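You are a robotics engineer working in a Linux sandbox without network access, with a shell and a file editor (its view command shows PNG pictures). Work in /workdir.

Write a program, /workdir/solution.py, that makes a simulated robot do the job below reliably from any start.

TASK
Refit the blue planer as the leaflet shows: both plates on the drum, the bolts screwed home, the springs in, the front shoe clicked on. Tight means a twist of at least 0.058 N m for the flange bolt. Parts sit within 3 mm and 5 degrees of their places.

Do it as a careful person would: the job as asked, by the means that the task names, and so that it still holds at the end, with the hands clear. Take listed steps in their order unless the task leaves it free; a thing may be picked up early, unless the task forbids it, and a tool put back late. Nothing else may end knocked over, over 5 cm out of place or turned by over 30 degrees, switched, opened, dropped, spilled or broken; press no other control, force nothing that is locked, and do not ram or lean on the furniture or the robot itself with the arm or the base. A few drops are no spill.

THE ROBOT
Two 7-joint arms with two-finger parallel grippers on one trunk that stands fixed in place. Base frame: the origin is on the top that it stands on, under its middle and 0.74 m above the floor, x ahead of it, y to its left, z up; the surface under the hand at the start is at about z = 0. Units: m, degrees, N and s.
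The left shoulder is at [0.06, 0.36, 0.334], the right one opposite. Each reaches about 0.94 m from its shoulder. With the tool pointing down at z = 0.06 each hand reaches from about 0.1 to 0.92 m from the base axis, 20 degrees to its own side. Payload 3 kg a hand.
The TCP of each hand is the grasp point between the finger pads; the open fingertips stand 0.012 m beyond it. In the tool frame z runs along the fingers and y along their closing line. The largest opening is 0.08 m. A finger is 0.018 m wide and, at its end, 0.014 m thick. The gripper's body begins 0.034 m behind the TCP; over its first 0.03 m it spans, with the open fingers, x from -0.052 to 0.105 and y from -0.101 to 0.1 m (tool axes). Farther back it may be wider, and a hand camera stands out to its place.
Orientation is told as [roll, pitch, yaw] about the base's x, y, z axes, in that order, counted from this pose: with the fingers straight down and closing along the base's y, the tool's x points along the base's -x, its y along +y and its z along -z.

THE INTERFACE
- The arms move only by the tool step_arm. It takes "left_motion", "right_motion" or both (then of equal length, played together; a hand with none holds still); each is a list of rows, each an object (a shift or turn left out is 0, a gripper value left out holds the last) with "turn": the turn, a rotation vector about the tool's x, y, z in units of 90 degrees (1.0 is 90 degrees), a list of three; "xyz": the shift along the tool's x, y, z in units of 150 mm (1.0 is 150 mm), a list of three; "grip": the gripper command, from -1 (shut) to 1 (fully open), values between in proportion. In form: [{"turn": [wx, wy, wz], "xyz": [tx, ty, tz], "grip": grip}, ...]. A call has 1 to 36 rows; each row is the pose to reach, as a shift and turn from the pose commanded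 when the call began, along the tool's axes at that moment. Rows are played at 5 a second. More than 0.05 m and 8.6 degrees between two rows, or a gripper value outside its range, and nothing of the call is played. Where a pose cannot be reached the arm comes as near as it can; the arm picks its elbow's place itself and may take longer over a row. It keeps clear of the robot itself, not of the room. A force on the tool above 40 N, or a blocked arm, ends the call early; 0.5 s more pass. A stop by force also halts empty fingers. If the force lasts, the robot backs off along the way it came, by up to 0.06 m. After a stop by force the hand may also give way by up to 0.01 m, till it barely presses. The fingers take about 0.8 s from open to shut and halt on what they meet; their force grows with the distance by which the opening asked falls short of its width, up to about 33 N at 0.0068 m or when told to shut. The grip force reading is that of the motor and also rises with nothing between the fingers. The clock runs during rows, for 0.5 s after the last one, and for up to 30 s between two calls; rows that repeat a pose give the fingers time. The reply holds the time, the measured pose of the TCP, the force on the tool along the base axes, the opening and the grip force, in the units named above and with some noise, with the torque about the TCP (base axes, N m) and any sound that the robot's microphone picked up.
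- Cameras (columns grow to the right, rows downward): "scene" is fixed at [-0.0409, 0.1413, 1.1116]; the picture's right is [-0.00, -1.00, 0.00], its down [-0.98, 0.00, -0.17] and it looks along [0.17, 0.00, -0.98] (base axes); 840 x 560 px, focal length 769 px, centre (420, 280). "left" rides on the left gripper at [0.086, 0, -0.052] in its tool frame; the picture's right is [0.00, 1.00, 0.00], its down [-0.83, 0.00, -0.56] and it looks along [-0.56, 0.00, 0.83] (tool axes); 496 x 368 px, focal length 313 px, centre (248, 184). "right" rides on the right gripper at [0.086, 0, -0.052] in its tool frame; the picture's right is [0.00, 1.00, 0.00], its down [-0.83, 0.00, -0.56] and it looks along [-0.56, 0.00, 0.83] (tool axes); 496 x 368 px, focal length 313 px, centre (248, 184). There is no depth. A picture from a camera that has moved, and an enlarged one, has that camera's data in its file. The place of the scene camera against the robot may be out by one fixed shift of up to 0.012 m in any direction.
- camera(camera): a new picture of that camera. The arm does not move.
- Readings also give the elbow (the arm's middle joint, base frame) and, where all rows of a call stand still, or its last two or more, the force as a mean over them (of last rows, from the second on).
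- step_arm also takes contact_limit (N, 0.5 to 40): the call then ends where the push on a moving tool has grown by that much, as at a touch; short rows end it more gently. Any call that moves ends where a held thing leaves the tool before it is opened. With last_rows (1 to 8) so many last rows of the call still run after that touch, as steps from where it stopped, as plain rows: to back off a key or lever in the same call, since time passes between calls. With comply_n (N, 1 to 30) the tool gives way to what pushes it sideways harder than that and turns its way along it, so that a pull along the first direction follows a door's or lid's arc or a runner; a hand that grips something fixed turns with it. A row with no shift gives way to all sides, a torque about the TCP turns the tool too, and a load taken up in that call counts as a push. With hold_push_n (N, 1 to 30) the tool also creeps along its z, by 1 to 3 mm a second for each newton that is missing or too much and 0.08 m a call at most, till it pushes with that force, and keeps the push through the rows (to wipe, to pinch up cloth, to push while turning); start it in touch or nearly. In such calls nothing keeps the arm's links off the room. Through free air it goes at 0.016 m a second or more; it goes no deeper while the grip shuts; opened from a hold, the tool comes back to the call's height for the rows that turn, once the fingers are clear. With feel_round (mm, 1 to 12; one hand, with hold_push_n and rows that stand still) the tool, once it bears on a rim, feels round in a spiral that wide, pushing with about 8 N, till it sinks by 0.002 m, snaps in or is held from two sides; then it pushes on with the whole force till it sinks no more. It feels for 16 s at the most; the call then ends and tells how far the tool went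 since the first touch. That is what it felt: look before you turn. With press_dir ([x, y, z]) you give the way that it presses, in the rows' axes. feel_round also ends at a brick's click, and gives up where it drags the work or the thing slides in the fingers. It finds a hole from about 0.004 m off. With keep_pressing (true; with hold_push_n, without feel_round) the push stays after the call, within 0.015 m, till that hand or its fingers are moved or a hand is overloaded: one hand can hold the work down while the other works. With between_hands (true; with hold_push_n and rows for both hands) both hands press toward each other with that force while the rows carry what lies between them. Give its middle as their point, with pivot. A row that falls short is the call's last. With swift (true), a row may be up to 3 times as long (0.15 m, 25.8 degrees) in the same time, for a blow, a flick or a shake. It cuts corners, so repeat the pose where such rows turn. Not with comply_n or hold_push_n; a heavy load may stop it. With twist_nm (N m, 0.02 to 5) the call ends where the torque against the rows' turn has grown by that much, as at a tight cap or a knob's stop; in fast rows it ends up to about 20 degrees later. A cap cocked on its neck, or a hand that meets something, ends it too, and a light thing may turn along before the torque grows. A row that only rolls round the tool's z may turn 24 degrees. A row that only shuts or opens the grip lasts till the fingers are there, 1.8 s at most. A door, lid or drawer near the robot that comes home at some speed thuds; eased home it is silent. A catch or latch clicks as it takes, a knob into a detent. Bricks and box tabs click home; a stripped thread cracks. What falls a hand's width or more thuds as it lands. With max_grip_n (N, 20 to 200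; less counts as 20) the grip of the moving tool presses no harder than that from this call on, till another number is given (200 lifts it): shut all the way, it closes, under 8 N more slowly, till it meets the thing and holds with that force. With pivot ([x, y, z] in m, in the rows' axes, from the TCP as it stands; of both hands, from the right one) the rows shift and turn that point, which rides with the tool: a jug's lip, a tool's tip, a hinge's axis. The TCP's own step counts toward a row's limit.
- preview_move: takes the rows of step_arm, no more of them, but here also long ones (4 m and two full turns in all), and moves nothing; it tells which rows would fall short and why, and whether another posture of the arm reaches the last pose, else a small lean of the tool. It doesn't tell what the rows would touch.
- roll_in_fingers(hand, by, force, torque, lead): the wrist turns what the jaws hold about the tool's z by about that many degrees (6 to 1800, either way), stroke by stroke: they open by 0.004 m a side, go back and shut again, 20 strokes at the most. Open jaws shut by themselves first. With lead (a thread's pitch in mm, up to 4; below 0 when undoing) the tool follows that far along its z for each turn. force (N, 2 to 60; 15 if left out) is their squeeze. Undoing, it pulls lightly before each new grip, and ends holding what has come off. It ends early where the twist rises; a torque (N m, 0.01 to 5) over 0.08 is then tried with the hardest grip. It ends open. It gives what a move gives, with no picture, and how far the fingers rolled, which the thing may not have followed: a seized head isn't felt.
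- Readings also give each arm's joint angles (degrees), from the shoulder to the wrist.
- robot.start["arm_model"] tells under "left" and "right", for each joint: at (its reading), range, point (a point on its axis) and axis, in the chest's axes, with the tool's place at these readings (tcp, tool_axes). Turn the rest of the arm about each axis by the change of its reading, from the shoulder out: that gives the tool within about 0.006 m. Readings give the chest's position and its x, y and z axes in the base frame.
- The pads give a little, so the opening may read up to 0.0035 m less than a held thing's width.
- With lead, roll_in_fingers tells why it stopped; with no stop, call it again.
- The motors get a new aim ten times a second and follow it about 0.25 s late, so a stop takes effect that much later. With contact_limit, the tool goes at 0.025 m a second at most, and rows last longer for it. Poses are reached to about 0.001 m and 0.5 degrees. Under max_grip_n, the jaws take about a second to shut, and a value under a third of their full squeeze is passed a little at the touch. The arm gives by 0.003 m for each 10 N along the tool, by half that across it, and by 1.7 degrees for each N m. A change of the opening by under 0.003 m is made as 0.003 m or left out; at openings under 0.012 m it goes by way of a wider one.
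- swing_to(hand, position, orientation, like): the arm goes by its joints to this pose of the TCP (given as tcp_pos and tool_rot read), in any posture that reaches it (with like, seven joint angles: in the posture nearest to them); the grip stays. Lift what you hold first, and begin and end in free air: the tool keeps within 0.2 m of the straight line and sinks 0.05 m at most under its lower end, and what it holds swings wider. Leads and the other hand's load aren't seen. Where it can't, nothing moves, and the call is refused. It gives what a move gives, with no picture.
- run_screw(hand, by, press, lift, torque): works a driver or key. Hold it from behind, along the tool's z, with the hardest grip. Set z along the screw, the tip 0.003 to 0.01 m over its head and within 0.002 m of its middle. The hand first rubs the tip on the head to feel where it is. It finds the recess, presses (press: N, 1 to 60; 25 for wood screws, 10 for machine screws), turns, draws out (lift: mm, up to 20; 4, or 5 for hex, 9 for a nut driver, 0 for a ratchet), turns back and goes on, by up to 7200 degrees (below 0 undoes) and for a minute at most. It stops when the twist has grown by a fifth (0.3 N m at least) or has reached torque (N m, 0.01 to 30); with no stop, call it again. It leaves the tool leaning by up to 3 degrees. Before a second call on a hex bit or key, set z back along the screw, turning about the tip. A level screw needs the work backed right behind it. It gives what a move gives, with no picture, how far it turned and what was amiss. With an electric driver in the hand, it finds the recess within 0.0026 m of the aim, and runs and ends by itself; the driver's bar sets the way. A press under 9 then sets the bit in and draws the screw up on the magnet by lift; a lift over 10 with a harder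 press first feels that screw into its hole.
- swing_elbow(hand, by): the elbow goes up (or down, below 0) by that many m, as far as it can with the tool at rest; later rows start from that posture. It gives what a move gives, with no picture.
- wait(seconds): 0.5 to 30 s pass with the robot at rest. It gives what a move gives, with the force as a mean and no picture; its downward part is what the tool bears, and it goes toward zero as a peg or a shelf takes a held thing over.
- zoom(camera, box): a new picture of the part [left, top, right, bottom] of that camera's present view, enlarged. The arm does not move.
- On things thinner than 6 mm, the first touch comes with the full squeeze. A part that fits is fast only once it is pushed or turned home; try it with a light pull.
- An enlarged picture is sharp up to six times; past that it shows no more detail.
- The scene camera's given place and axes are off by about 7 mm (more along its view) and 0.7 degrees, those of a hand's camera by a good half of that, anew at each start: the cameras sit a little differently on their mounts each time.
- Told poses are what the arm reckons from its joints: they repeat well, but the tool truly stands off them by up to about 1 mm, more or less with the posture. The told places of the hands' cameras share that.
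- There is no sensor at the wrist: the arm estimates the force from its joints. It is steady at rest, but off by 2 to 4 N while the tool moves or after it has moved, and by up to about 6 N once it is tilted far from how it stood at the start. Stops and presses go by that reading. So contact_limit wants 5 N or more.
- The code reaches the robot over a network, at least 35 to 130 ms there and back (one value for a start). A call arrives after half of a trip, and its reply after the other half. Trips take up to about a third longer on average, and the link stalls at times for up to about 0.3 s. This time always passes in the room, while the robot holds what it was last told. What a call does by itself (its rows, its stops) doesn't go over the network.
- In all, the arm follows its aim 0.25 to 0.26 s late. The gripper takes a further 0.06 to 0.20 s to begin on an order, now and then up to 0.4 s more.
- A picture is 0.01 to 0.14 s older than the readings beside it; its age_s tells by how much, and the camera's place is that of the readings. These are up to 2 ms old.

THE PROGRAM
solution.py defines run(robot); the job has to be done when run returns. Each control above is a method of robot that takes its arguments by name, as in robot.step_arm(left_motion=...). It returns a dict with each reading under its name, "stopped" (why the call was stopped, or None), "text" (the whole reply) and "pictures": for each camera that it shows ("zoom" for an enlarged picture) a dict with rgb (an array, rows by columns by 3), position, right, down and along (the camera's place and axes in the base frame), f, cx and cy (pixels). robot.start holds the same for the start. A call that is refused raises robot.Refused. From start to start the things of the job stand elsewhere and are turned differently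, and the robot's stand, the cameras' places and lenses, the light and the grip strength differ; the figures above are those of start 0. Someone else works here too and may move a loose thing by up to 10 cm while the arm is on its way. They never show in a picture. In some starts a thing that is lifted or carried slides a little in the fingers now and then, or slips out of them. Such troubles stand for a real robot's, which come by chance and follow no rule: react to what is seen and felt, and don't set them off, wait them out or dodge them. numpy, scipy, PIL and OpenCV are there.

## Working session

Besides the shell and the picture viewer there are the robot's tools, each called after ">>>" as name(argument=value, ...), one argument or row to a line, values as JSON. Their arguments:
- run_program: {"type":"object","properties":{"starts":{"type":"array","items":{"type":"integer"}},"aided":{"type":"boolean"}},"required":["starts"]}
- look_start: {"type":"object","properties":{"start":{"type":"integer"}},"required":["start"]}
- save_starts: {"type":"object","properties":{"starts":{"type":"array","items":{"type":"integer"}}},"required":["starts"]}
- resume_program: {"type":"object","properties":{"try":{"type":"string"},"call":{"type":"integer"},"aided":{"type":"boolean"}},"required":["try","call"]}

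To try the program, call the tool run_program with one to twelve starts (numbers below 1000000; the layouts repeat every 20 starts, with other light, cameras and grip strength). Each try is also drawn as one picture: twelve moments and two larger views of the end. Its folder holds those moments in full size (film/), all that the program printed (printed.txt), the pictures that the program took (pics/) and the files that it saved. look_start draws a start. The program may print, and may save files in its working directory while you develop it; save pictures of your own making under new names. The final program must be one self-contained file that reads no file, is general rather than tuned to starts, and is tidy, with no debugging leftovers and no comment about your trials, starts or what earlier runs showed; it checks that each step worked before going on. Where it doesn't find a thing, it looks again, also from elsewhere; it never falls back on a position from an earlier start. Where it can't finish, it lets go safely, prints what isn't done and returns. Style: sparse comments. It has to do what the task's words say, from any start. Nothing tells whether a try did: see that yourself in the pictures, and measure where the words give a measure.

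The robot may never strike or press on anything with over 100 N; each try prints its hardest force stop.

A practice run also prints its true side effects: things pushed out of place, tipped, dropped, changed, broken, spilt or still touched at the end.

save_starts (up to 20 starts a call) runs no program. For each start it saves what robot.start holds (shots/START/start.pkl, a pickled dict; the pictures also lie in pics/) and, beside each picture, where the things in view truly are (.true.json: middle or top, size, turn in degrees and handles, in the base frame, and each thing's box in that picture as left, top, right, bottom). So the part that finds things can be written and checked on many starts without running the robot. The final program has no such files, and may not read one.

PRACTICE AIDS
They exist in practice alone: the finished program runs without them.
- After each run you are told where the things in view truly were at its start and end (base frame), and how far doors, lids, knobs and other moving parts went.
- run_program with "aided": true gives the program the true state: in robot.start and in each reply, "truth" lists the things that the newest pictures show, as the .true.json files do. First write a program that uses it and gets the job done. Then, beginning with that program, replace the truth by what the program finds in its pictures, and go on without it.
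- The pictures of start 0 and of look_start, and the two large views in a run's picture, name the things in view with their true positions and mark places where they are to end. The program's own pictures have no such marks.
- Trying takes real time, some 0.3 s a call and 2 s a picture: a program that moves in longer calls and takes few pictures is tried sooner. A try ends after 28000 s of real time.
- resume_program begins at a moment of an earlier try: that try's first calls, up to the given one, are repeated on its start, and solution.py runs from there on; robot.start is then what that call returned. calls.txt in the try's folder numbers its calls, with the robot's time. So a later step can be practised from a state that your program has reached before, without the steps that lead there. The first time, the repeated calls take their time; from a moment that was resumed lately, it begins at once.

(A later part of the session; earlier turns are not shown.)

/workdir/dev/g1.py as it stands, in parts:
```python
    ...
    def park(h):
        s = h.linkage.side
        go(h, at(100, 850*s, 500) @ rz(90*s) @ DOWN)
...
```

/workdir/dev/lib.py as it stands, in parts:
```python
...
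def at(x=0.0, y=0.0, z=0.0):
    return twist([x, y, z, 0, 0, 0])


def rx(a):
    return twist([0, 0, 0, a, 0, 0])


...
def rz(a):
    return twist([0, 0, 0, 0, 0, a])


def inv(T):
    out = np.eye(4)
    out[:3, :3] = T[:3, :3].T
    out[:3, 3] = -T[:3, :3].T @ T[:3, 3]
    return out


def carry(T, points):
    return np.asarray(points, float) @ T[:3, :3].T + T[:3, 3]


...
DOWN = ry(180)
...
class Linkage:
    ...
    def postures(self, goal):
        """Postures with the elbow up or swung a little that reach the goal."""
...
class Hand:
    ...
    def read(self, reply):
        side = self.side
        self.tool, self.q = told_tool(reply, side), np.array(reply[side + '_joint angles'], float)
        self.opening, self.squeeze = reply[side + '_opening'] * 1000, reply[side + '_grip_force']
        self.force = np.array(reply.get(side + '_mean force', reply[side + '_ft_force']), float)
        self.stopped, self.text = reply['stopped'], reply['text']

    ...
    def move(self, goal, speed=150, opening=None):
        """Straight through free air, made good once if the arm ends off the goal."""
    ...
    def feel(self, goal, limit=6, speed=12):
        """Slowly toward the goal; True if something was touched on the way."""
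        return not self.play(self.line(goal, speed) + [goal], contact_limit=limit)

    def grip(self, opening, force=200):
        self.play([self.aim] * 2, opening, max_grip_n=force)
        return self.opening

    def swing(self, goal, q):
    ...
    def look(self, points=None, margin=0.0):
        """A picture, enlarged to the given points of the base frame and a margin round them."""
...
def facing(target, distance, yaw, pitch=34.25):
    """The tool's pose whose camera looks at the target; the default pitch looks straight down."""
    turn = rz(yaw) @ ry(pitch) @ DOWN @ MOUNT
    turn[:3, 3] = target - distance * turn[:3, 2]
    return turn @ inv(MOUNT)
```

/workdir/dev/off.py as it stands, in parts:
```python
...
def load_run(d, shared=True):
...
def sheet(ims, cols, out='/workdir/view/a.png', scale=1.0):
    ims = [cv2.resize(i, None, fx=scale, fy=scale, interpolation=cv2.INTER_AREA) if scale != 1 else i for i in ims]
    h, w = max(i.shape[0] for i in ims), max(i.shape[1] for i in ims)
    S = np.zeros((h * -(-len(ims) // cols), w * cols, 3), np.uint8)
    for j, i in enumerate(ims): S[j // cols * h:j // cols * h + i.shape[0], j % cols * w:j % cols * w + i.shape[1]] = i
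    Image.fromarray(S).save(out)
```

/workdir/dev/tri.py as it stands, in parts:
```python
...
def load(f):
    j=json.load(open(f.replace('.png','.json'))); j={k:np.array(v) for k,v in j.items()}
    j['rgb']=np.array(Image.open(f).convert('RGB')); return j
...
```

```bash
cd /workdir && cat src/03_vision.py src/04_kinematics.py src/05_hand.py dev/rec.py dev/off.py dev/g1.py dev/build.sh
```

```text
# ---------------------------------------------------------------- model fitting

class View:
    """A hand camera's picture with the tool's pose and the opening at that moment."""

    def __init__(self, picture, hand, tool, opening):
        self.rgb, self.hand, self.tool, self.opening = picture['rgb'], hand, tool, opening
        self.f = float(picture['f'])
        self.centre = np.array([picture['cx'], picture['cy']], float) - 0.5
        self.size = np.array(self.rgb.shape[1::-1])
        self.tone = np.log(self.rgb.astype(np.float32) + 20)
        self.tensors = {}

    @property
    def camera(self):
        return self.tool @ self.hand.mount

    def project(self, points):
        return self.centre + self.f * points[..., :2] / points[..., 2:].clip(1)

    def pixels(self, points):
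        return self.project(carry(inv(self.camera), points))

    def inside(self, uv, margin=3):
        return ((uv > margin) & (uv < self.size - 1 - margin)).all(-1)

    def on_level(self, uv, z):
        ray = self.camera[:3, :3] @ np.r_[(uv - self.centre) / self.f, 1]
        return self.camera[:3, 3] + ray * (z - self.camera[2, 3]) / ray[2]

    def tensor(self, blur):
        if blur not in self.tensors:
            self.tensors[blur] = gradient_tensor(self.tone, blur)
        return self.tensors[blur]

    def fingers(self, grow=0.6):
        T = inv(self.hand.mount)
        return [(FINGERS[s], T @ at(y=s * self.opening / 2), grow) for s in (-1, 1)]

    def strength(self, uv, normal, offsets, blur):
        """How strongly the picture changes across, and not along, each edge at these offsets."""
        grid = (uv[:, None] + offsets[None, :, None] * normal[:, None]).astype(np.float32)
        J = cv2.remap(self.tensor(blur), grid[..., 0], grid[..., 1], cv2.INTER_LINEAR)
        c, s = normal[:, :1], normal[:, 1:]
        across = c * c * J[..., 0] + 2 * c * s * J[..., 1] + s * s * J[..., 2]
        return np.sqrt((across - 2.5 * (J[..., 0] + J[..., 2] - across)).clip(0))

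    def edges(self, shape, T, blockers):
        seen = shape.outline(T, blockers)
        points = carry(T, shape.points[seen])
        uv = self.project(points)
        along = self.project(points + 0.1 * shape.tangents[seen] @ T[:3, :3].T) - uv
        keep = self.inside(uv) & (points[:, 2] > 20)
        keep &= np.linalg.norm(along, axis=1) > 0.025 * self.f / points[:, 2].clip(1)
        return seen[keep], uv[keep], unit(along[keep])[:, ::-1] * [1, -1], points[keep, 2]

    def match(self, shape, T, blockers, span):
        """For each visible model point the likeliest edge within span mm."""
        seen, uv, normal, depth = self.edges(shape, T, blockers)
        if len(seen) < 6:
            return None
        reach = max(2.0, span * self.f / np.median(depth))
        step = max(0.5, reach / 24)
        offsets = np.arange(-math.ceil(reach / step) - 1, math.ceil(reach / step) + 2) * step
        g = self.strength(uv, normal, offsets, 0.9 if reach < 12 else 1.6)
        mid = g[:, 1:-1]
        worth = mid ** 2 / (mid ** 2 + 0.08 ** 2) * (mid >= g[:, :-2]) * (mid > g[:, 2:])
        best = (worth * np.exp(-1.2 * (offsets[1:-1] / reach) ** 2)).argmax(1)
        row = np.arange(len(best))
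        a, b, c = g[row, best], g[row, best + 1], g[row, best + 2]
        shift = offsets[best + 1] + step * (0.5 * (a - c) / np.minimum(a - 2 * b + c, -1e-9)).clip(-1, 1)
        return shape.points[seen], uv + shift[:, None] * normal, normal, worth[row, best], reach

    def support(self, shape, T, blockers=(), slack=1.2):
        """The share of the visible outline that lies on an edge."""
        seen, uv, normal, _ = self.edges(shape, T, blockers)
        if len(seen) < 6:
            return 0.0
        g = self.strength(uv, normal, np.linspace(-slack, slack, 5), 0.9).max(1)
        return float((g ** 2 / (g ** 2 + 0.08 ** 2)).mean())


def gradient_tensor(tone, blur):
    soft = cv2.GaussianBlur(tone, (0, 0), blur)
    gx, gy = (cv2.Sobel(soft, cv2.CV_32F, i, 1 - i, scale=blur / 4) for i in (1, 0))
    return np.dstack([(gx * gx).sum(2), (gx * gy).sum(2), (gy * gy).sum(2)])


def refine(terms, sigma, spans, x=None):
    """Fit parameters to edges. A term is (view, shape, parameters -> pose in the camera, blockers)."""
    sigma = np.asarray(sigma, float)
    x = np.zeros(len(sigma)) if x is None else np.array(x, float)
    for span in spans:
        found = [(view, place, view.match(shape, place(x), blockers, span))
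                 for view, shape, place, blockers in terms]
        found = [f for f in found if f[2] is not None]

        def misses(x):
            return [((view.project(carry(place(x), m[0])) - m[1]) * m[2]).sum(1) for view, place, m in found]

        for _ in range(3 if found else 0):
            now = misses(x)
            weight = np.concatenate([m[3] / (1 + (r / max(0.6, m[4] / 5)) ** 2) / max(1.0, m[4] / 4) ** 2
                                     * min(1.0, 120 / len(r)) for r, (_, _, m) in zip(now, found)])
            now = np.concatenate(now)
            J = np.array([np.concatenate(misses(x + d)) - now for d in np.eye(len(x)) * 1e-3]).T * 1e3
            x -= np.linalg.solve(J.T @ (J * weight[:, None]) + np.diag(sigma ** -2.0),
                                 J.T @ (weight * now) + x / sigma ** 2)
    return x


def blockers_in(view, others):
    return view.fingers() + [(shape, inv(view.camera) @ T, grow) for shape, T, grow in others]


def fit(shape, T, views, sigma, spans, others=()):
    """The pose near T whose edges agree best with the views, and how well they do."""
    terms = []
    for k, view in enumerate(views):
        def place(x, k=k, C=inv(view.camera)):
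            return at(*x[4 + 2 * k:6 + 2 * k] if k else ()) @ C @ T @ twist(x)
        terms.append((view, shape, place, blockers_in(view, others)))
    x = refine(terms, list(sigma) + [0.05] * (2 * len(views) - 2), spans)
    return T @ twist(x), float(np.mean([v.support(shape, place(x), b) for v, _, place, b in terms]))


# ---------------------------------------------------------------- arm model

class Linkage:
    """Kinematics of one arm, and balls that enclose its links."""

    def __init__(self, start, side):
        model = start['arm_model'][side]
        chest = np.eye(4)
        chest[:3, :3], chest[:3, 3] = np.array(start['chest axes']).T, np.array(start['chest position']) * 1000
        self.side = 1 if side == 'left' else -1
        self.zero, self.range = np.array(model['at'], float), np.array(model['range'], float)
        self.points = carry(chest, np.array(model['point']) * 1000)
        self.axes = unit(np.array(model['axis']) @ chest[:3, :3].T)
        self.tool = np.eye(4)
        self.tool[:3, :3] = Rotation.from_matrix(np.array(model['tool_axes']).T).as_matrix()
        self.tool[:3, 3] = np.array(model['tcp']) * 1000
        self.tool = chest @ self.tool

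    def frames(self, q):
        T, points, axes = np.eye(4), np.empty((7, 3)), np.empty((7, 3))
        for i, (point, axis, turn) in enumerate(zip(self.points, self.axes, q - self.zero)):
            points[i], axes[i] = T[:3, :3] @ point + T[:3, 3], T[:3, :3] @ axis
            step = np.eye(4)
            step[:3, :3] = cv2.Rodrigues(axis * math.radians(turn))[0]
            step[:3, 3] = point - step[:3, :3] @ point
            T = T @ step
        return points, axes, T @ self.tool

    def solve(self, goal, q, rounds=40):
        """Joint angles near q that reach the goal, or None."""
        q = np.array(q, float)
        for _ in range(rounds):
            points, axes, T = self.frames(q)
            error = np.r_[(goal[:3, 3] - T[:3, 3]) / 400, cv2.Rodrigues(goal[:3, :3] @ T[:3, :3].T)[0].ravel()]
            size = np.linalg.norm(error)
            if size < 1e-3:
                return q
            J = np.vstack([np.cross(axes, T[:3, 3] - points).T / 400, axes.T])
            q += np.degrees(J.T @ np.linalg.solve(J @ J.T + 1e-3 * np.eye(6), error * min(1, 0.4 / size)))
            q = q.clip(self.range[:, 0], self.range[:, 1])
        return None

    def postures(self, goal):
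        """Postures with the elbow up or swung a little that reach the goal."""
        wrist = goal[:3, 3] - 207 * goal[:3, 2] - self.points[1]
        for swing in (0, 25, -25, 55, -55):
            q = np.array([-self.side * heading(wrist) - swing, 10, swing, 125, 0, 50, 0])
            _, axes, T = self.frames(q)
            roll = untwist(inv(T) @ aligned(goal, 2, T[:3, 2]))[5] * (axes[6] @ T[:3, 2])
            middle = self.range[6].mean()
            q[6] = np.clip((roll - middle + 180) % 360 - 180 + middle, *self.range[6])
            q = self.solve(goal, q)
            if q is not None:
                yield q

    def slack(self, q):
        return np.minimum(q - self.range[:, 0], self.range[:, 1] - q).min()

    def balls(self, q):
        """Rows of x, y, z, radius: first the column and the upper arm, then from FOREARM on the rest."""
        p, a, T = self.frames(q)
        foot = p[1] * [1, 1, 0]
        upper, fore, z = unit(p[2] - p[1]), a[4] * -self.side, T[:3, 2]
        knob = unit(T[:3, 0] + self.side * T[:3, 1])
        rows = [(foot + [x, 0, h], r) for x, h, r in ((0, 20, 78), (-70, 40, 92), (0, 100, 66), (0, 170, 60))]
        rows += [(foot + 245 * UP - 40 * a[1], 62), (p[1] + 68 * a[1], 64), (p[1] - 68 * a[1], 64)]
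        rows += [(p[1] + 80 * upper + 40 * a[1], 62), (p[1] + 160 * upper, 60), (p[1] + 230 * upper, 60)]
        rows += [(p[3] + 50 * a[3], 62), (p[3] - 50 * a[3], 62)]
        rows += [(p[4] - t * fore - s * a[5], r) for t, s, r in (
            (320, 0, 62), (260, 0, 60), (200, 10, 58), (145, 55, 48), (95, 78, 44), (45, 84, 46), (0, 82, 52),
            (0, 40, 52), (0, 0, 52))]
        rows += [(p[6] - t * z, 49) for t in (145, 110, 75, 40)] + [(p[6] - 22 * z + 55 * knob, 30)]
        return np.array([np.r_[c, r] for c, r in rows])


FOREARM = 12

# ---------------------------------------------------------------- one arm and its camera

def told_tool(reply, side):
    T = np.eye(4)
    T[:3, :3] = Rotation.from_euler('xyz', reply[side + '_tool_rot'], degrees=True).as_matrix() @ DOWN[:3, :3]
    T[:3, 3] = np.array(reply[side + '_tcp_pos']) * 1000
    return T


def told_camera(picture):
    T = np.eye(4)
    T[:3, :3] = Rotation.from_matrix(np.array([picture[k] for k in ('right', 'down', 'along')]).T).as_matrix()
    T[:3, 3] = np.array(picture['position']) * 1000
    return T


class Hand:
    def __init__(self, robot, side):
        self.robot, self.side = robot, side
        self.linkage = Linkage(robot.start, side)
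        picture = robot.start['pictures'][side]
        self.f, self.frame = picture['f'], np.array(picture['rgb'].shape[1::-1], float)
        self.mount, self.calibrated = MOUNT, False
        self.read(robot.start)
        self.aim = self.tool

    def read(self, reply):
        side = self.side
        self.tool, self.q = told_tool(reply, side), np.array(reply[side + '_joint angles'], float)
        self.opening, self.squeeze = reply[side + '_opening'] * 1000, reply[side + '_grip_force']
        self.force = np.array(reply.get(side + '_mean force', reply[side + '_ft_force']), float)
        self.stopped, self.text = reply['stopped'], reply['text']

    def row(self, goal, opening=None):
        v = untwist(inv(self.aim) @ goal)
        row = {'xyz': (v[:3] / 150).tolist(), 'turn': (v[3:] / 90).tolist()}
        if opening is not None:
            row['grip'] = float(np.clip(opening / 40 - 1, -1, 1))
        return row

    def play(self, path, opening=None, **options):
        """Run through the poses; True unless the call was stopped."""
        for i in range(0, len(path), 36):
            part = path[i:i + 36]
            self.read(self.robot.step_arm(**{self.side + '_motion': [self.row(T, opening) for T in part]}, **options))
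            self.aim = self.tool if self.stopped or 'hold_push_n' in options else part[-1]
            if self.stopped:
                return False
        return True

    def line(self, goal, speed):
        length, turn = gap(self.aim, goal)
        count = max(1, math.ceil(length / speed * 5), math.ceil(turn / 7.5))
        return [between(self.aim, goal, (i + 1) / count) for i in range(count)]

    def move(self, goal, speed=150, opening=None):
        """Straight through free air, made good once if the arm ends off the goal."""
        for _ in range(2):
            if not self.play(self.line(goal, speed) + [goal], opening):
                raise Trouble(f'the {self.side} arm was stopped: {self.stopped}')
            length, turn = gap(self.tool, goal)
            if length < 1.5 and turn < 0.8:
                return
            self.aim = self.tool
        if length > 4 or turn > 2:
            raise Trouble(f'the {self.side} arm fell short')

    def feel(self, goal, limit=6, speed=12):
        """Slowly toward the goal; True if something was touched on the way."""
        return not self.play(self.line(goal, speed) + [goal], contact_limit=limit)

    def grip(self, opening, force=200):
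        self.play([self.aim] * 2, opening, max_grip_n=force)
        return self.opening

    def swing(self, goal, q):
        turn = Rotation.from_matrix(goal[:3, :3] @ DOWN[:3, :3].T).as_euler('xyz', degrees=True)
        self.read(self.robot.swing_to(hand=self.side, position=(goal[:3, 3] / 1000).tolist(),
                                      orientation=turn.tolist(), like=q.tolist()))
        self.aim = self.tool
        if self.stopped:
            raise Trouble(f'the {self.side} arm was stopped: {self.stopped}')
        self.move(goal)

    def look(self, points=None, margin=0.0):
        """A picture, enlarged to the given points of the base frame and a margin round them."""
        if points is None:
            picture = self.robot.camera(camera=self.side)['pictures'][self.side]
        else:
            seen = carry(inv(self.tool @ self.mount), np.atleast_2d(points))
            depth = seen[:, 2:].clip(30)
            uv = self.frame / 2 + self.f * seen[:, :2] / depth
            low, high = (uv - margin * self.f / depth).min(0), (uv + margin * self.f / depth).max(0)
            half = self.frame / 2 * np.clip(((high - low) / self.frame).max(), 1 / 6, 1)
            middle = np.clip((low + high) / 2, half, self.frame - half)
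            window = np.r_[middle - half, middle + half].round().astype(int).tolist()
            picture = self.robot.zoom(camera=self.side, box=window)['pictures']['zoom']
        return View(picture, self, told_camera(picture) @ inv(MOUNT), self.opening)


def facing(target, distance, yaw, pitch=34.25):
    """The tool's pose whose camera looks at the target; the default pitch looks straight down."""
    turn = rz(yaw) @ ry(pitch) @ DOWN @ MOUNT
    turn[:3, 3] = target - distance * turn[:3, 2]
    return turn @ inv(MOUNT)


import pickle as _pk, time as _time
_VIEWS = []
_look = Hand.look
def _rec_look(self, *a, **k):
    import sys
    v = _look(self, *a, **k)
    f = sys._getframe(1)
    _VIEWS.append(dict(side=self.side, tool=v.tool, opening=v.opening, mount=self.mount, tag=f.f_code.co_name, q=self.q, truth=_TRUTH[0]))
    _pk.dump(_VIEWS, open('views.pkl', 'wb'))
    return v
Hand.look = _rec_look
_TRUTH = [None]
_read = Hand.read
def _rec_read(self, reply):
    _read(self, reply)
    if reply.get('truth'): _TRUTH[0] = reply['truth']
Hand.read = _rec_read
np.set_printoptions(precision=2, suppress=True, linewidth=160)
import sys; sys.path.insert(0,'/workdir/dev')
from lib import *
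import lib, pickle, glob, json, time, os
from PIL import Image, ImageDraw
np.set_printoptions(precision=2, suppress=True, linewidth=160)
class FakeHand:
    def __init__(s, side): s.side, s.mount = side, MOUNT
def load_run(d, shared=True):
    meta = pickle.load(open(d + '/views.pkl', 'rb'))
    fs = [f for f in sorted(glob.glob(d + '/pics/*.png')) if not os.path.basename(f).startswith('000_') and 'scene' not in f]
    hands = {s: FakeHand(s) for s in ('left', 'right')}
    out = []
    for m, f in zip(meta, fs):
        pic = json.load(open(f[:-4] + '.json')); pic['rgb'] = np.array(Image.open(f).convert('RGB'))
        h = hands[m['side']] if shared else FakeHand(m['side'])
        if not shared: h.mount = m['mount']
        v = View(pic, h, m['tool'], m['opening']); v.tag, v.file, v.meta = m['tag'], f, m
        out.append(v)
    return out
def draw(v, items, k=1, text=None):
    im = cv2.resize(v.rgb, None, fx=k, fy=k, interpolation=cv2.INTER_CUBIC)
    for shape, T, col in items:
        _, uv, _, _ = v.edges(shape, inv(v.camera) @ T, v.fingers() if shape not in getattr(lib,'PADS',{}).values() else [])
        for u in (uv + 0.5) * k - 0.5: cv2.circle(im, (int(round(u[0])), int(round(u[1]))), 0 if k < 2 else 1, col, -1)
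    if text: cv2.putText(im, text, (4, 14), 0, 0.45, (255, 255, 0), 1)
    return im
def sheet(ims, cols, out='/workdir/view/a.png', scale=1.0):
    ims = [cv2.resize(i, None, fx=scale, fy=scale, interpolation=cv2.INTER_AREA) if scale != 1 else i for i in ims]
    h, w = max(i.shape[0] for i in ims), max(i.shape[1] for i in ims)
    S = np.zeros((h * -(-len(ims) // cols), w * cols, 3), np.uint8)
    for j, i in enumerate(ims): S[j // cols * h:j // cols * h + i.shape[0], j % cols * w:j % cols * w + i.shape[1]] = i
    Image.fromarray(S).save(out)
def run(robot):
    L, R = Hand(robot, 'left'), Hand(robot, 'right')
    def go(h, T):
        for q in h.linkage.postures(T):
            try:
                h.swing(T, q); return True
            except (robot.Refused, Trouble) as e: print('fail', T[:3,3], e)
    def park(h):
        s = h.linkage.side
        go(h, at(100, 850*s, 500) @ rz(90*s) @ DOWN)
    truth = {}
    for t in robot.start['truth']: truth.setdefault(t['name'], []).append(t)
    S = np.array(truth['setting plate'][0]['centre'])*1000
    H = np.array([S[0]+135, S[1]-239.5, 152])
    def calib(h):
        for s in (-1,1): h.look(carry(h.tool @ at(y=40*s), FINGERS[s].solids[0]), 7)
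        feat = H + box((-45,45),(-90,60),(0,))
        for yaw, pitch, d in ((0,34,190),(0,0,170),(-80*h.linkage.side,10,190)):
            go(h, facing(H+[0,-20,0], d, yaw, pitch)); h.look(feat, 3)
    park(L)
    go(R, facing(np.array([300,30,0]), 550, 0)); R.look()
    calib(R)
    go(R, facing(H+[-135,170,-152], 350, 0))
    for dy in (170, -40, -240):
        T = facing(H+[-135,dy,-152], 350, 0)
        try: R.move(T)
        except Trouble as e: print(e)
        R.look(H+[-135,dy,-152], 100)
    go(R, facing(np.array([300,-100,0]), 450, 0))
    park(R)
    go(L, facing(np.array([300,30,0]), 550, 0))
    calib(L)
#!/bin/bash
# build.sh [extra files...] : concatenates src/*.py (+ extras) into solution.py ; lib.py = src only
cd /workdir; cat src/*.py > dev/lib.py; cat src/*.py "$@" > solution.py
```

```bash
cd /workdir && python3 - <<'E'
import sys; sys.path.insert(0,'dev')
from off import *
vs = load_run('runs/010_start0')
sheet([v.rgb for v in vs[:12]], 4, scale=0.9)
print(vs[6].meta['truth'][:3])
E
```

```text
[{'name': 'setting plate', 'centre': [0.144, 0.2, 0.021], 'size': [0.024, 0.079, 0.002], 'yaw': -90.0, 'tilt': 0, 'foot_top_z': [0.02, 0.023]}, {'name': 'drum clamp plate', 'centre': [0.144, 0.148, 0.022], 'size': [0.027, 0.079, 0.004], 'yaw': -90.0, 'tilt': 0, 'foot_top_z': [0.02, 0.024]}, {'name': 'shoe spring', 'centre': [0.147, -0.101, 0.014], 'size': [0.014, 0.014, 0.017], 'yaw': -87.0, 'tilt': 0, 'foot_top_z': [0.006, 0.023]}]
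```

View /workdir/view/a.png

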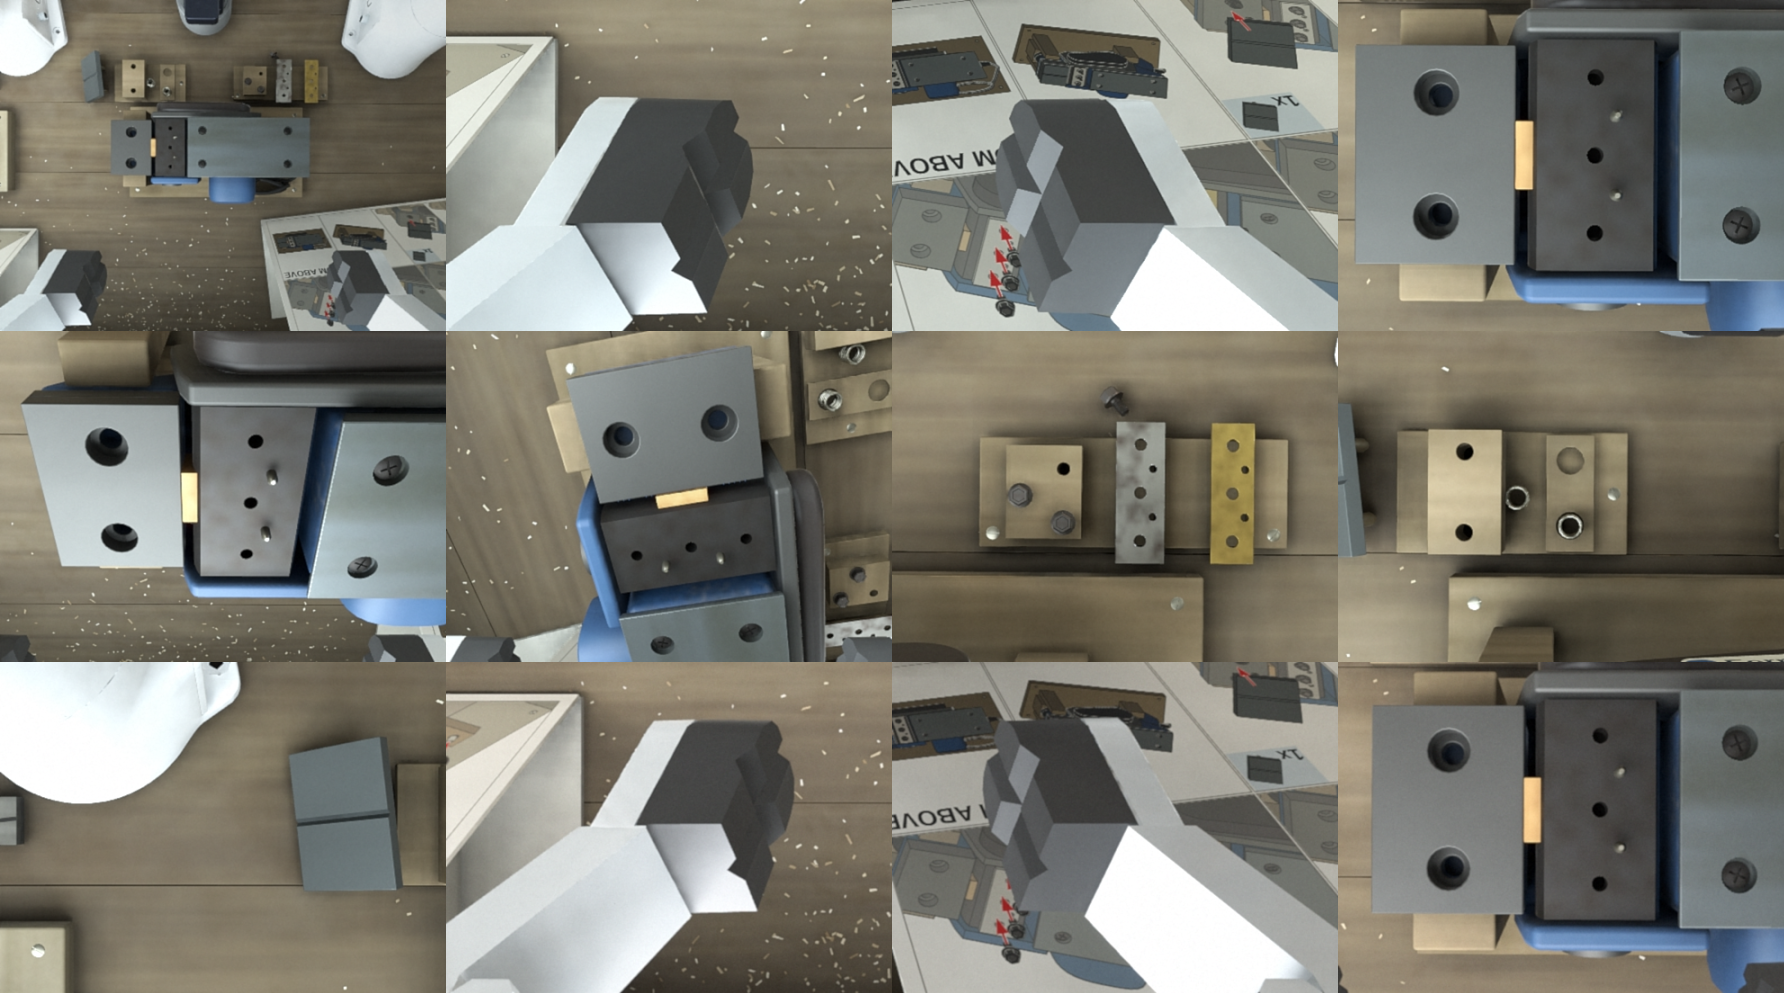

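```bash
cd /workdir && python3 - <<'E'
import json,glob
for s in range(20):
    T={}
    for f in glob.glob(f'shots/{s}/**/*.true.json',recursive=True):
        d=json.load(open(f)); d=d if isinstance(d,list) else d.get('things',d)
        for t in d:
            T[(t['name'],tuple(t['centre']))]=t
    S=[t for t in T.values() if t['name']=='setting plate'][0]['centre']
    out=[f"{s}: x0,y0={S[0]*1000:.0f},{S[1]*1000:.0f}"]
    for t in T.values():
        n=t['name']
        if n in('flange bolt','shoe spring','front shoe'):
            c=[round((a-b)*1000) for a,b in zip(t['centre'],S[:2]+[0])]
            out.append(f"{n.split()[1][:2]}{c}t{t['tilt']}"+(f"y{t['yaw']:.0f}" if n=='front shoe' else ''))
    print(' '.join(out).replace(', ',','))
print(set(t['name'] for t in T.values()))
E
```

```text
0: x0,y0=144,200 sp[3,-301,14]t0 sp[19,-271,14]t0 bo[-53,-66,7]t102 bo[17,-95,22]t0 bo[2,-119,22]t0 sh[-4,-400,14]t42y-84
1: x0,y0=244,200 sp[-19,-271,14]t0 sp[19,-271,14]t0 bo[-13,-95,22]t0 bo[17,-95,22]t0 bo[2,-119,22]t0 sh[0,-329,25]t0y-90
2: x0,y0=194,250 sp[-19,-271,14]t0 sp[19,-271,14]t0 bo[-13,-95,22]t0 bo[17,-95,22]t0 bo[7,-135,19]t0 sh[0,-329,25]t0y-90
3: x0,y0=244,350 sp[-19,-271,14]t0 bo[-13,-95,22]t0 bo[17,-95,22]t0 bo[2,-119,22]t0 sh[66,-449,17]t0y109
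4: x0,y0=194,250 sp[-19,-271,14]t0 sp[19,-271,14]t0 bo[-13,-95,22]t0 bo[17,-95,22]t0 bo[22,-130,22]t7 sh[0,-329,25]t0y-90
5: x0,y0=194,250 sp[-19,-271,14]t0 sp[20,-272,14]t0 bo[-13,-95,22]t0 bo[17,-95,22]t0 bo[2,-119,22]t0 sh[-14,-369,18]t51y-105
6: x0,y0=244,200 sp[6,-301,14]t0 sp[19,-271,14]t0 bo[-13,-95,22]t0 bo[17,-95,22]t0 bo[2,-119,22]t0 sh[7,-385,20]t8y-179
7: x0,y0=244,200 sp[19,-271,14]t0 bo[-13,-95,22]t0 bo[17,-95,22]t0 bo[-5,-130,22]t6 sh[-5,-403,14]t42y-87
8: x0,y0=244,250 sp[-19,-271,14]t0 sp[18,-270,14]t0 bo[-13,-95,22]t0 bo[17,-95,22]t0 bo[2,-119,22]t0 sh[8,-393,14]t42y99
9: x0,y0=244,100 sp[-19,-270,14]t0 sp[19,-271,14]t0 bo[-13,-95,22]t0 bo[17,-95,22]t0 bo[2,-119,22]t0 sh[0,-329,25]t0y-90
10: x0,y0=194,200 sp[-19,-271,14]t0 sp[19,-271,14]t0 bo[-13,-95,22]t0 bo[17,-95,22]t0 bo[2,-119,22]t0 sh[0,-329,25]t0y-90
11: x0,y0=244,150 sp[-19,-271,14]t0 sp[19,-271,14]t0 bo[-13,-95,22]t0 bo[17,-95,22]t0 bo[2,-119,22]t0 sh[73,-495,17]t0y36
12: x0,y0=194,150 sp[-24,-292,14]t0 sp[27,-295,14]t0 bo[-13,-95,22]t0 bo[17,-95,22]t0 bo[2,-119,22]t0 sh[-1,-387,18]t42y-168
13: x0,y0=244,300 sp[-19,-299,14]t0 sp[22,-293,14]t0 bo[-13,-95,22]t0 bo[17,-95,22]t0 bo[2,-119,22]t0 sh[-17,-394,17]t0y113
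14: x0,y0=144,150 sp[-19,-271,14]t0 sp[19,-271,14]t0 bo[-13,-95,22]t0 bo[17,-95,22]t0 bo[2,-119,22]t0 sh[0,-329,25]t0y-90
15: x0,y0=244,250 sp[-19,-271,14]t0 sp[19,-271,14]t0 bo[-13,-95,22]t0 bo[17,-95,22]t0 bo[2,-119,22]t0 sh[-3,-417,17]t0y73
16: x0,y0=244,100 sp[-21,-296,14]t0 sp[19,-271,14]t0 bo[-13,-95,22]t0 bo[17,-95,22]t0 bo[2,-119,22]t0 sh[-3,-386,18]t51y133
17: x0,y0=144,200 sh[-2,-393,17]t0y68
18: x0,y0=244,300 sp[-19,-271,14]t0 sp[0,-302,14]t0 bo[-13,-95,22]t0 bo[17,-95,22]t0 bo[2,-119,22]t0 sh[-12,-382,18]t51y96
19: x0,y0=244,100 sp[-33,-249,14]t0 sp[19,-271,14]t0 bo[-13,-95,22]t0 bo[17,-95,22]t0 bo[2,-119,22]t0 sh[0,-329,25]t0y-90
{'planer leaflet', 'pivot nut', 'flange bolt', 'setting plate', 'front shoe', 'shoe spring', 'drum clamp plate'}
```

```bash
cd /workdir && cat > dev/m1.py <<'E'
def run(robot):
    L, R = Hand(robot, 'left'), Hand(robot, 'right')
    def go(h, T):
        for q in h.linkage.postures(T):
            try:
                h.swing(T, q); return True
            except (robot.Refused, Trouble) as e: print('fail', T[:3,3], e)
    def say(h, s): print(s, h.tool[:3,3], h.force, 'open %.2f'%h.opening, h.squeeze, h.stopped, [l for l in h.text.split('\n') if 'sound' in l.lower()])
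    truth = {}
    for t in robot.start['truth']: truth.setdefault(t['name'], []).append(t)
    S = np.array(truth['setting plate'][0]['centre'])*1000
    H = np.array([S[0]+135, S[1]-239.5, 152])
    P = at(*H)
    # observer
    go(L, facing(H, 260, 180, 90-20-55.75+34.25+55) if False else facing(H, 250, -90, -25))
    L.look()
    for name, dy, w, th, z0 in (('brass', 0, 24, 2.5, 0), ('steel', -52, 27, 4, 2.5)):
        plate = at(S[0], S[1]+dy, 20)
        G = plate @ at(z=12 + (0.0 if name == 'brass' else 1.0)) @ DOWN
        go(R, at(z=220) @ G)
        R.move(at(z=20) @ G, opening=w+10)
        R.move(G, 30)
        R.grip(0); say(R, 'grip')
        R.look(plate[:3,3], 45)
        R.move(at(z=15) @ G, 30); R.move(at(z=220) @ G); say(R, 'lifted')
        R.look(carry(R.tool @ inv(G) @ plate, [0,0,0]), 45)
        held = inv(G) @ plate
        a = 17
        lay = P @ at(0, -12, z0) @ rx(a) @ at(0, 12, 0)
        T = lay @ inv(held)
        R.move(at(z=50) @ T); R.look(H, 45)
        R.move(at(z=8) @ T, 60); R.look(H, 45); L.look(H, 40)
        print('touch', R.feel(at(z=-1) @ T, 5, 6)); say(R, 'down'); print(R.tool[:3,3] - T[:3,3])
        R.look(H, 45); L.look(H, 40)
        R.grip(w+4); say(R, 'open'); R.look(H, 45); L.look(H, 40)
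        R.move(R.aim @ at(z=-60), 60)
        R.move(facing(H, 150, 0, 20), opening=80); R.look(H, 45); L.look(H, 40)
E
dev/build.sh dev/rec.py dev/m1.py
```

```text
(no output)
```

>>> run_program(
  starts=[1],
  aided=true,
)

```text
start 1: the program crashed; ended at 8 s after 9 calls; force stops 1, the hardest at 54 N; side effects: none; picture: runs/011_start1/film.png
truly, at the start (base frame, m): setting plate middle [0.244, 0.2, 0.021], turned -90.0 degrees; drum clamp plate middle [0.244, 0.148, 0.022], turned -90.0 degrees; shoe spring middle [0.225, -0.071, 0.014], turned -90.0 degrees; shoe spring middle [0.263, -0.071, 0.014], turned -90.0 degrees; flange bolt middle [0.231, 0.105, 0.022], turned -90.0 degrees; flange bolt middle [0.261, 0.105, 0.022], turned -90.0 degrees; flange bolt middle [0.246, 0.081, 0.022], turned -90.0 degrees; front shoe middle [0.244, -0.129, 0.025], turned -90.0 degrees; planer leaflet middle [0.564, 0.235, 0.133], turned -76.0 degrees
truly, at the end (base frame, m): setting plate middle [0.244, 0.2, 0.021], turned -90.0 degrees; drum clamp plate middle [0.244, 0.148, 0.022], turned -90.0 degrees; shoe spring middle [0.225, -0.071, 0.014], turned -90.0 degrees; shoe spring middle [0.263, -0.071, 0.014], turned -90.0 degrees; flange bolt middle [0.231, 0.105, 0.022], turned -90.0 degrees; flange bolt middle [0.261, 0.105, 0.022], turned -90.0 degrees; flange bolt middle [0.246, 0.081, 0.022], turned -90.0 degrees; front shoe middle [0.244, -0.129, 0.025], turned -90.0 degrees; planer leaflet middle [0.564, 0.235, 0.133], turned -76.0 degrees
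fail [244. 200. 252.] it found no way there; nothing moved
fail [244. 200. 252.] it found no way there; nothing moved
fail [244. 200. 252.] it found no way there; nothing moved
fail [244. 200. 252.] it found no way there; nothing moved
fail [244. 200. 252.] it found no way there; nothing moved
Traceback (most recent call last):
  File "solution.py", line 534, in run
    R.move(at(z=20) @ G, opening=w+10)
    ~~~~~~^^^^^^^^^^^^^^^^^^^^^^^^^^^^
  File "solution.py", line 448, in move
    raise Trouble(f'the {self.side} arm was stopped: {self.stopped}')
<run_path>.Trouble: the right arm was stopped: stopped in row 7 (right hand): the force on the tool passed its limit at 54 N (the readings are from after the stop) (hand on the other arm); the commanded pose is now the measured one
```

```bash
cd /workdir && python3 - <<'E'
s=open('dev/m1.py').read()
s=s.replace("""    go(L, facing(H, 260, 180, 90-20-55.75+34.25+55) if False else facing(H, 250, -90, -25))
    L.look()
""","""    def park(h):
        s = h.linkage.side
        go(h, at(100, 850*s, 500) @ rz(90*s) @ DOWN)
    park(L)
""")
s=s.replace("R.move(at(z=50) @ T); R.look(H, 45)","R.move(at(z=50) @ T); R.look(H, 45); go(L, at(z=200) @ facing(H, 300, 180, -35)); L.move(facing(H, 300, 180, -35))")
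s=s.replace("opening=80); R.look(H, 45); L.look(H, 40)","opening=80); R.look(H, 45); L.look(H, 40); L.move(at(z=200) @ L.aim); park(L)")
open('dev/m1.py','w').write(s)
E
dev/build.sh dev/rec.py dev/m1.py
```

```text
(no output)
```

>>> run_program(
  starts=[1],
  aided=true,
)

```text
start 1: the program crashed; ended at 26 s after 15 calls; force stops 0; side effects: refit setting is still touched; picture: runs/012_start1/film.png
truly, at the start (base frame, m): setting plate middle [0.244, 0.2, 0.021], turned -90.0 degrees; drum clamp plate middle [0.244, 0.148, 0.022], turned -90.0 degrees; shoe spring middle [0.225, -0.071, 0.014], turned -90.0 degrees; shoe spring middle [0.263, -0.071, 0.014], turned -90.0 degrees; flange bolt middle [0.231, 0.105, 0.022], turned -90.0 degrees; flange bolt middle [0.261, 0.105, 0.022], turned -90.0 degrees; flange bolt middle [0.246, 0.081, 0.022], turned -90.0 degrees; front shoe middle [0.244, -0.129, 0.025], turned -90.0 degrees; planer leaflet middle [0.564, 0.235, 0.133], turned -76.0 degrees
truly, at the end (base frame, m): setting plate middle [0.379, -0.04, 0.203], turned -90.0 degrees; drum clamp plate middle [0.244, 0.148, 0.022], turned -90.0 degrees; shoe spring middle [0.225, -0.071, 0.014], turned -90.0 degrees; shoe spring middle [0.263, -0.071, 0.014], turned -90.0 degrees; flange bolt middle [0.231, 0.105, 0.022], turned -90.0 degrees; flange bolt middle [0.261, 0.105, 0.022], turned -90.0 degrees; flange bolt middle [0.246, 0.081, 0.022], turned -90.0 degrees; front shoe middle [0.244, -0.129, 0.025], turned -90.0 degrees; planer leaflet middle [0.564, 0.235, 0.133], turned -76.0 degrees
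grip [243.9 200.3  31.1] [-0.23  0.71 -0.03] open 22.90 28.0 None []
lifted [244.1 200.4 251.6] [-0.1  0.5  0. ] open 22.90 28.2 None []
Traceback (most recent call last):
  File "solution.py", line 546, in run
    R.move(at(z=50) @ T); R.look(H, 45); go(L, at(z=200) @ facing(H, 300, 180, -35)); L.move(facing(H, 300, 180, -35))
                                                                                      ~~~~~~^^^^^^^^^^^^^^^^^^^^^^^^^^
  File "solution.py", line 454, in move
    raise Trouble(f'the {self.side} arm fell short')
<run_path>.Trouble: the left arm fell short
```

```bash
cd /workdir && python3 - <<'E'
s=open('dev/m1.py').read()
s=s.replace("; go(L, at(z=200) @ facing(H, 300, 180, -35)); L.move(facing(H, 300, 180, -35))","")
s=s.replace("; L.move(at(z=200) @ L.aim); park(L)","").replace("; L.look(H, 40)","")
open('dev/m1.py','w').write(s)
E
dev/build.sh dev/rec.py dev/m1.py
```

```text
(no output)
```

>>> run_program(
  starts=[1],
  aided=true,
)

```text
start 1: the program crashed; ended at 40 s after 31 calls; force stops 0; side effects: none; picture: runs/013_start1/film.png
truly, at the start (base frame, m): setting plate middle [0.244, 0.2, 0.021], turned -90.0 degrees; drum clamp plate middle [0.244, 0.148, 0.022], turned -90.0 degrees; shoe spring middle [0.225, -0.071, 0.014], turned -90.0 degrees; shoe spring middle [0.263, -0.071, 0.014], turned -90.0 degrees; flange bolt middle [0.231, 0.105, 0.022], turned -90.0 degrees; flange bolt middle [0.261, 0.105, 0.022], turned -90.0 degrees; flange bolt middle [0.246, 0.081, 0.022], turned -90.0 degrees; front shoe middle [0.244, -0.129, 0.025], turned -90.0 degrees; planer leaflet middle [0.564, 0.235, 0.133], turned -76.0 degrees
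truly, at the end (base frame, m): setting plate middle [0.377, -0.04, 0.153], turned -90.0 degrees; drum clamp plate middle [0.253, 0.22, 0.017], turned 87.0 degrees; shoe spring middle [0.225, -0.071, 0.014], turned -90.0 degrees; shoe spring middle [0.263, -0.071, 0.014], turned -90.0 degrees; flange bolt middle [0.231, 0.105, 0.022], turned -90.0 degrees; flange bolt middle [0.261, 0.105, 0.022], turned -90.0 degrees; flange bolt middle [0.246, 0.081, 0.022], turned -90.0 degrees; front shoe middle [0.244, -0.129, 0.025], turned -90.0 degrees; planer leaflet middle [0.564, 0.235, 0.133], turned -76.0 degrees
grip [244.3 199.9  31.7] [-0.19  0.74 -0.27] open 22.90 27.5 None []
lifted [244.4 200.2 251.9] [0.  0.3 0.4] open 22.90 28.0 None []
touch True
down [379.2 -43.4 169.4] [-0.6 -0.6  0.9] open 22.90 28.2 stopped in row 7 (right hand): the force on the tool changed by as much as was asked; the commanded pose now lies on the row's line, as far along as the tool got []
[0.2  0.13 2.42]
open [379.2 -43.4 169.5] [-0.24 -0.41  1.  ] open 27.80 0.1 None []
grip [243.7 148.5  32.8] [ 0.55  1.68 -1.54] open 26.10 27.4 None []
Traceback (most recent call last):
  File "solution.py", line 540, in run
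    R.move(at(z=15) @ G, 30); R.move(at(z=220) @ G); say(R, 'lifted')
                              ~~~~~~^^^^^^^^^^^^^^^
  File "solution.py", line 448, in move
    raise Trouble(f'the {self.side} arm was stopped: {self.stopped}')
<run_path>.Trouble: the right arm was stopped: stopped in row 4 (right hand): the held thing left the tool; the commanded pose is now the measured one
```

```bash
cd /workdir && cat runs/013_start1/calls.txt | cut -c1-200 | tail -8; python3 - <<'E'
import sys; sys.path.insert(0,'dev')
from off import *
vs = load_run('runs/013_start1')
sheet([v.rgb for v in vs[:12]], 4, scale=0.9)
E
```

```text
24 31.3 s step_arm
25 33.5 s step_arm
26 34.5 s step_arm
27 36.1 s step_arm
28 37.3 s step_arm
29 37.5 s zoom
30 38.9 s step_arm
31 40.1 s step_arm
```

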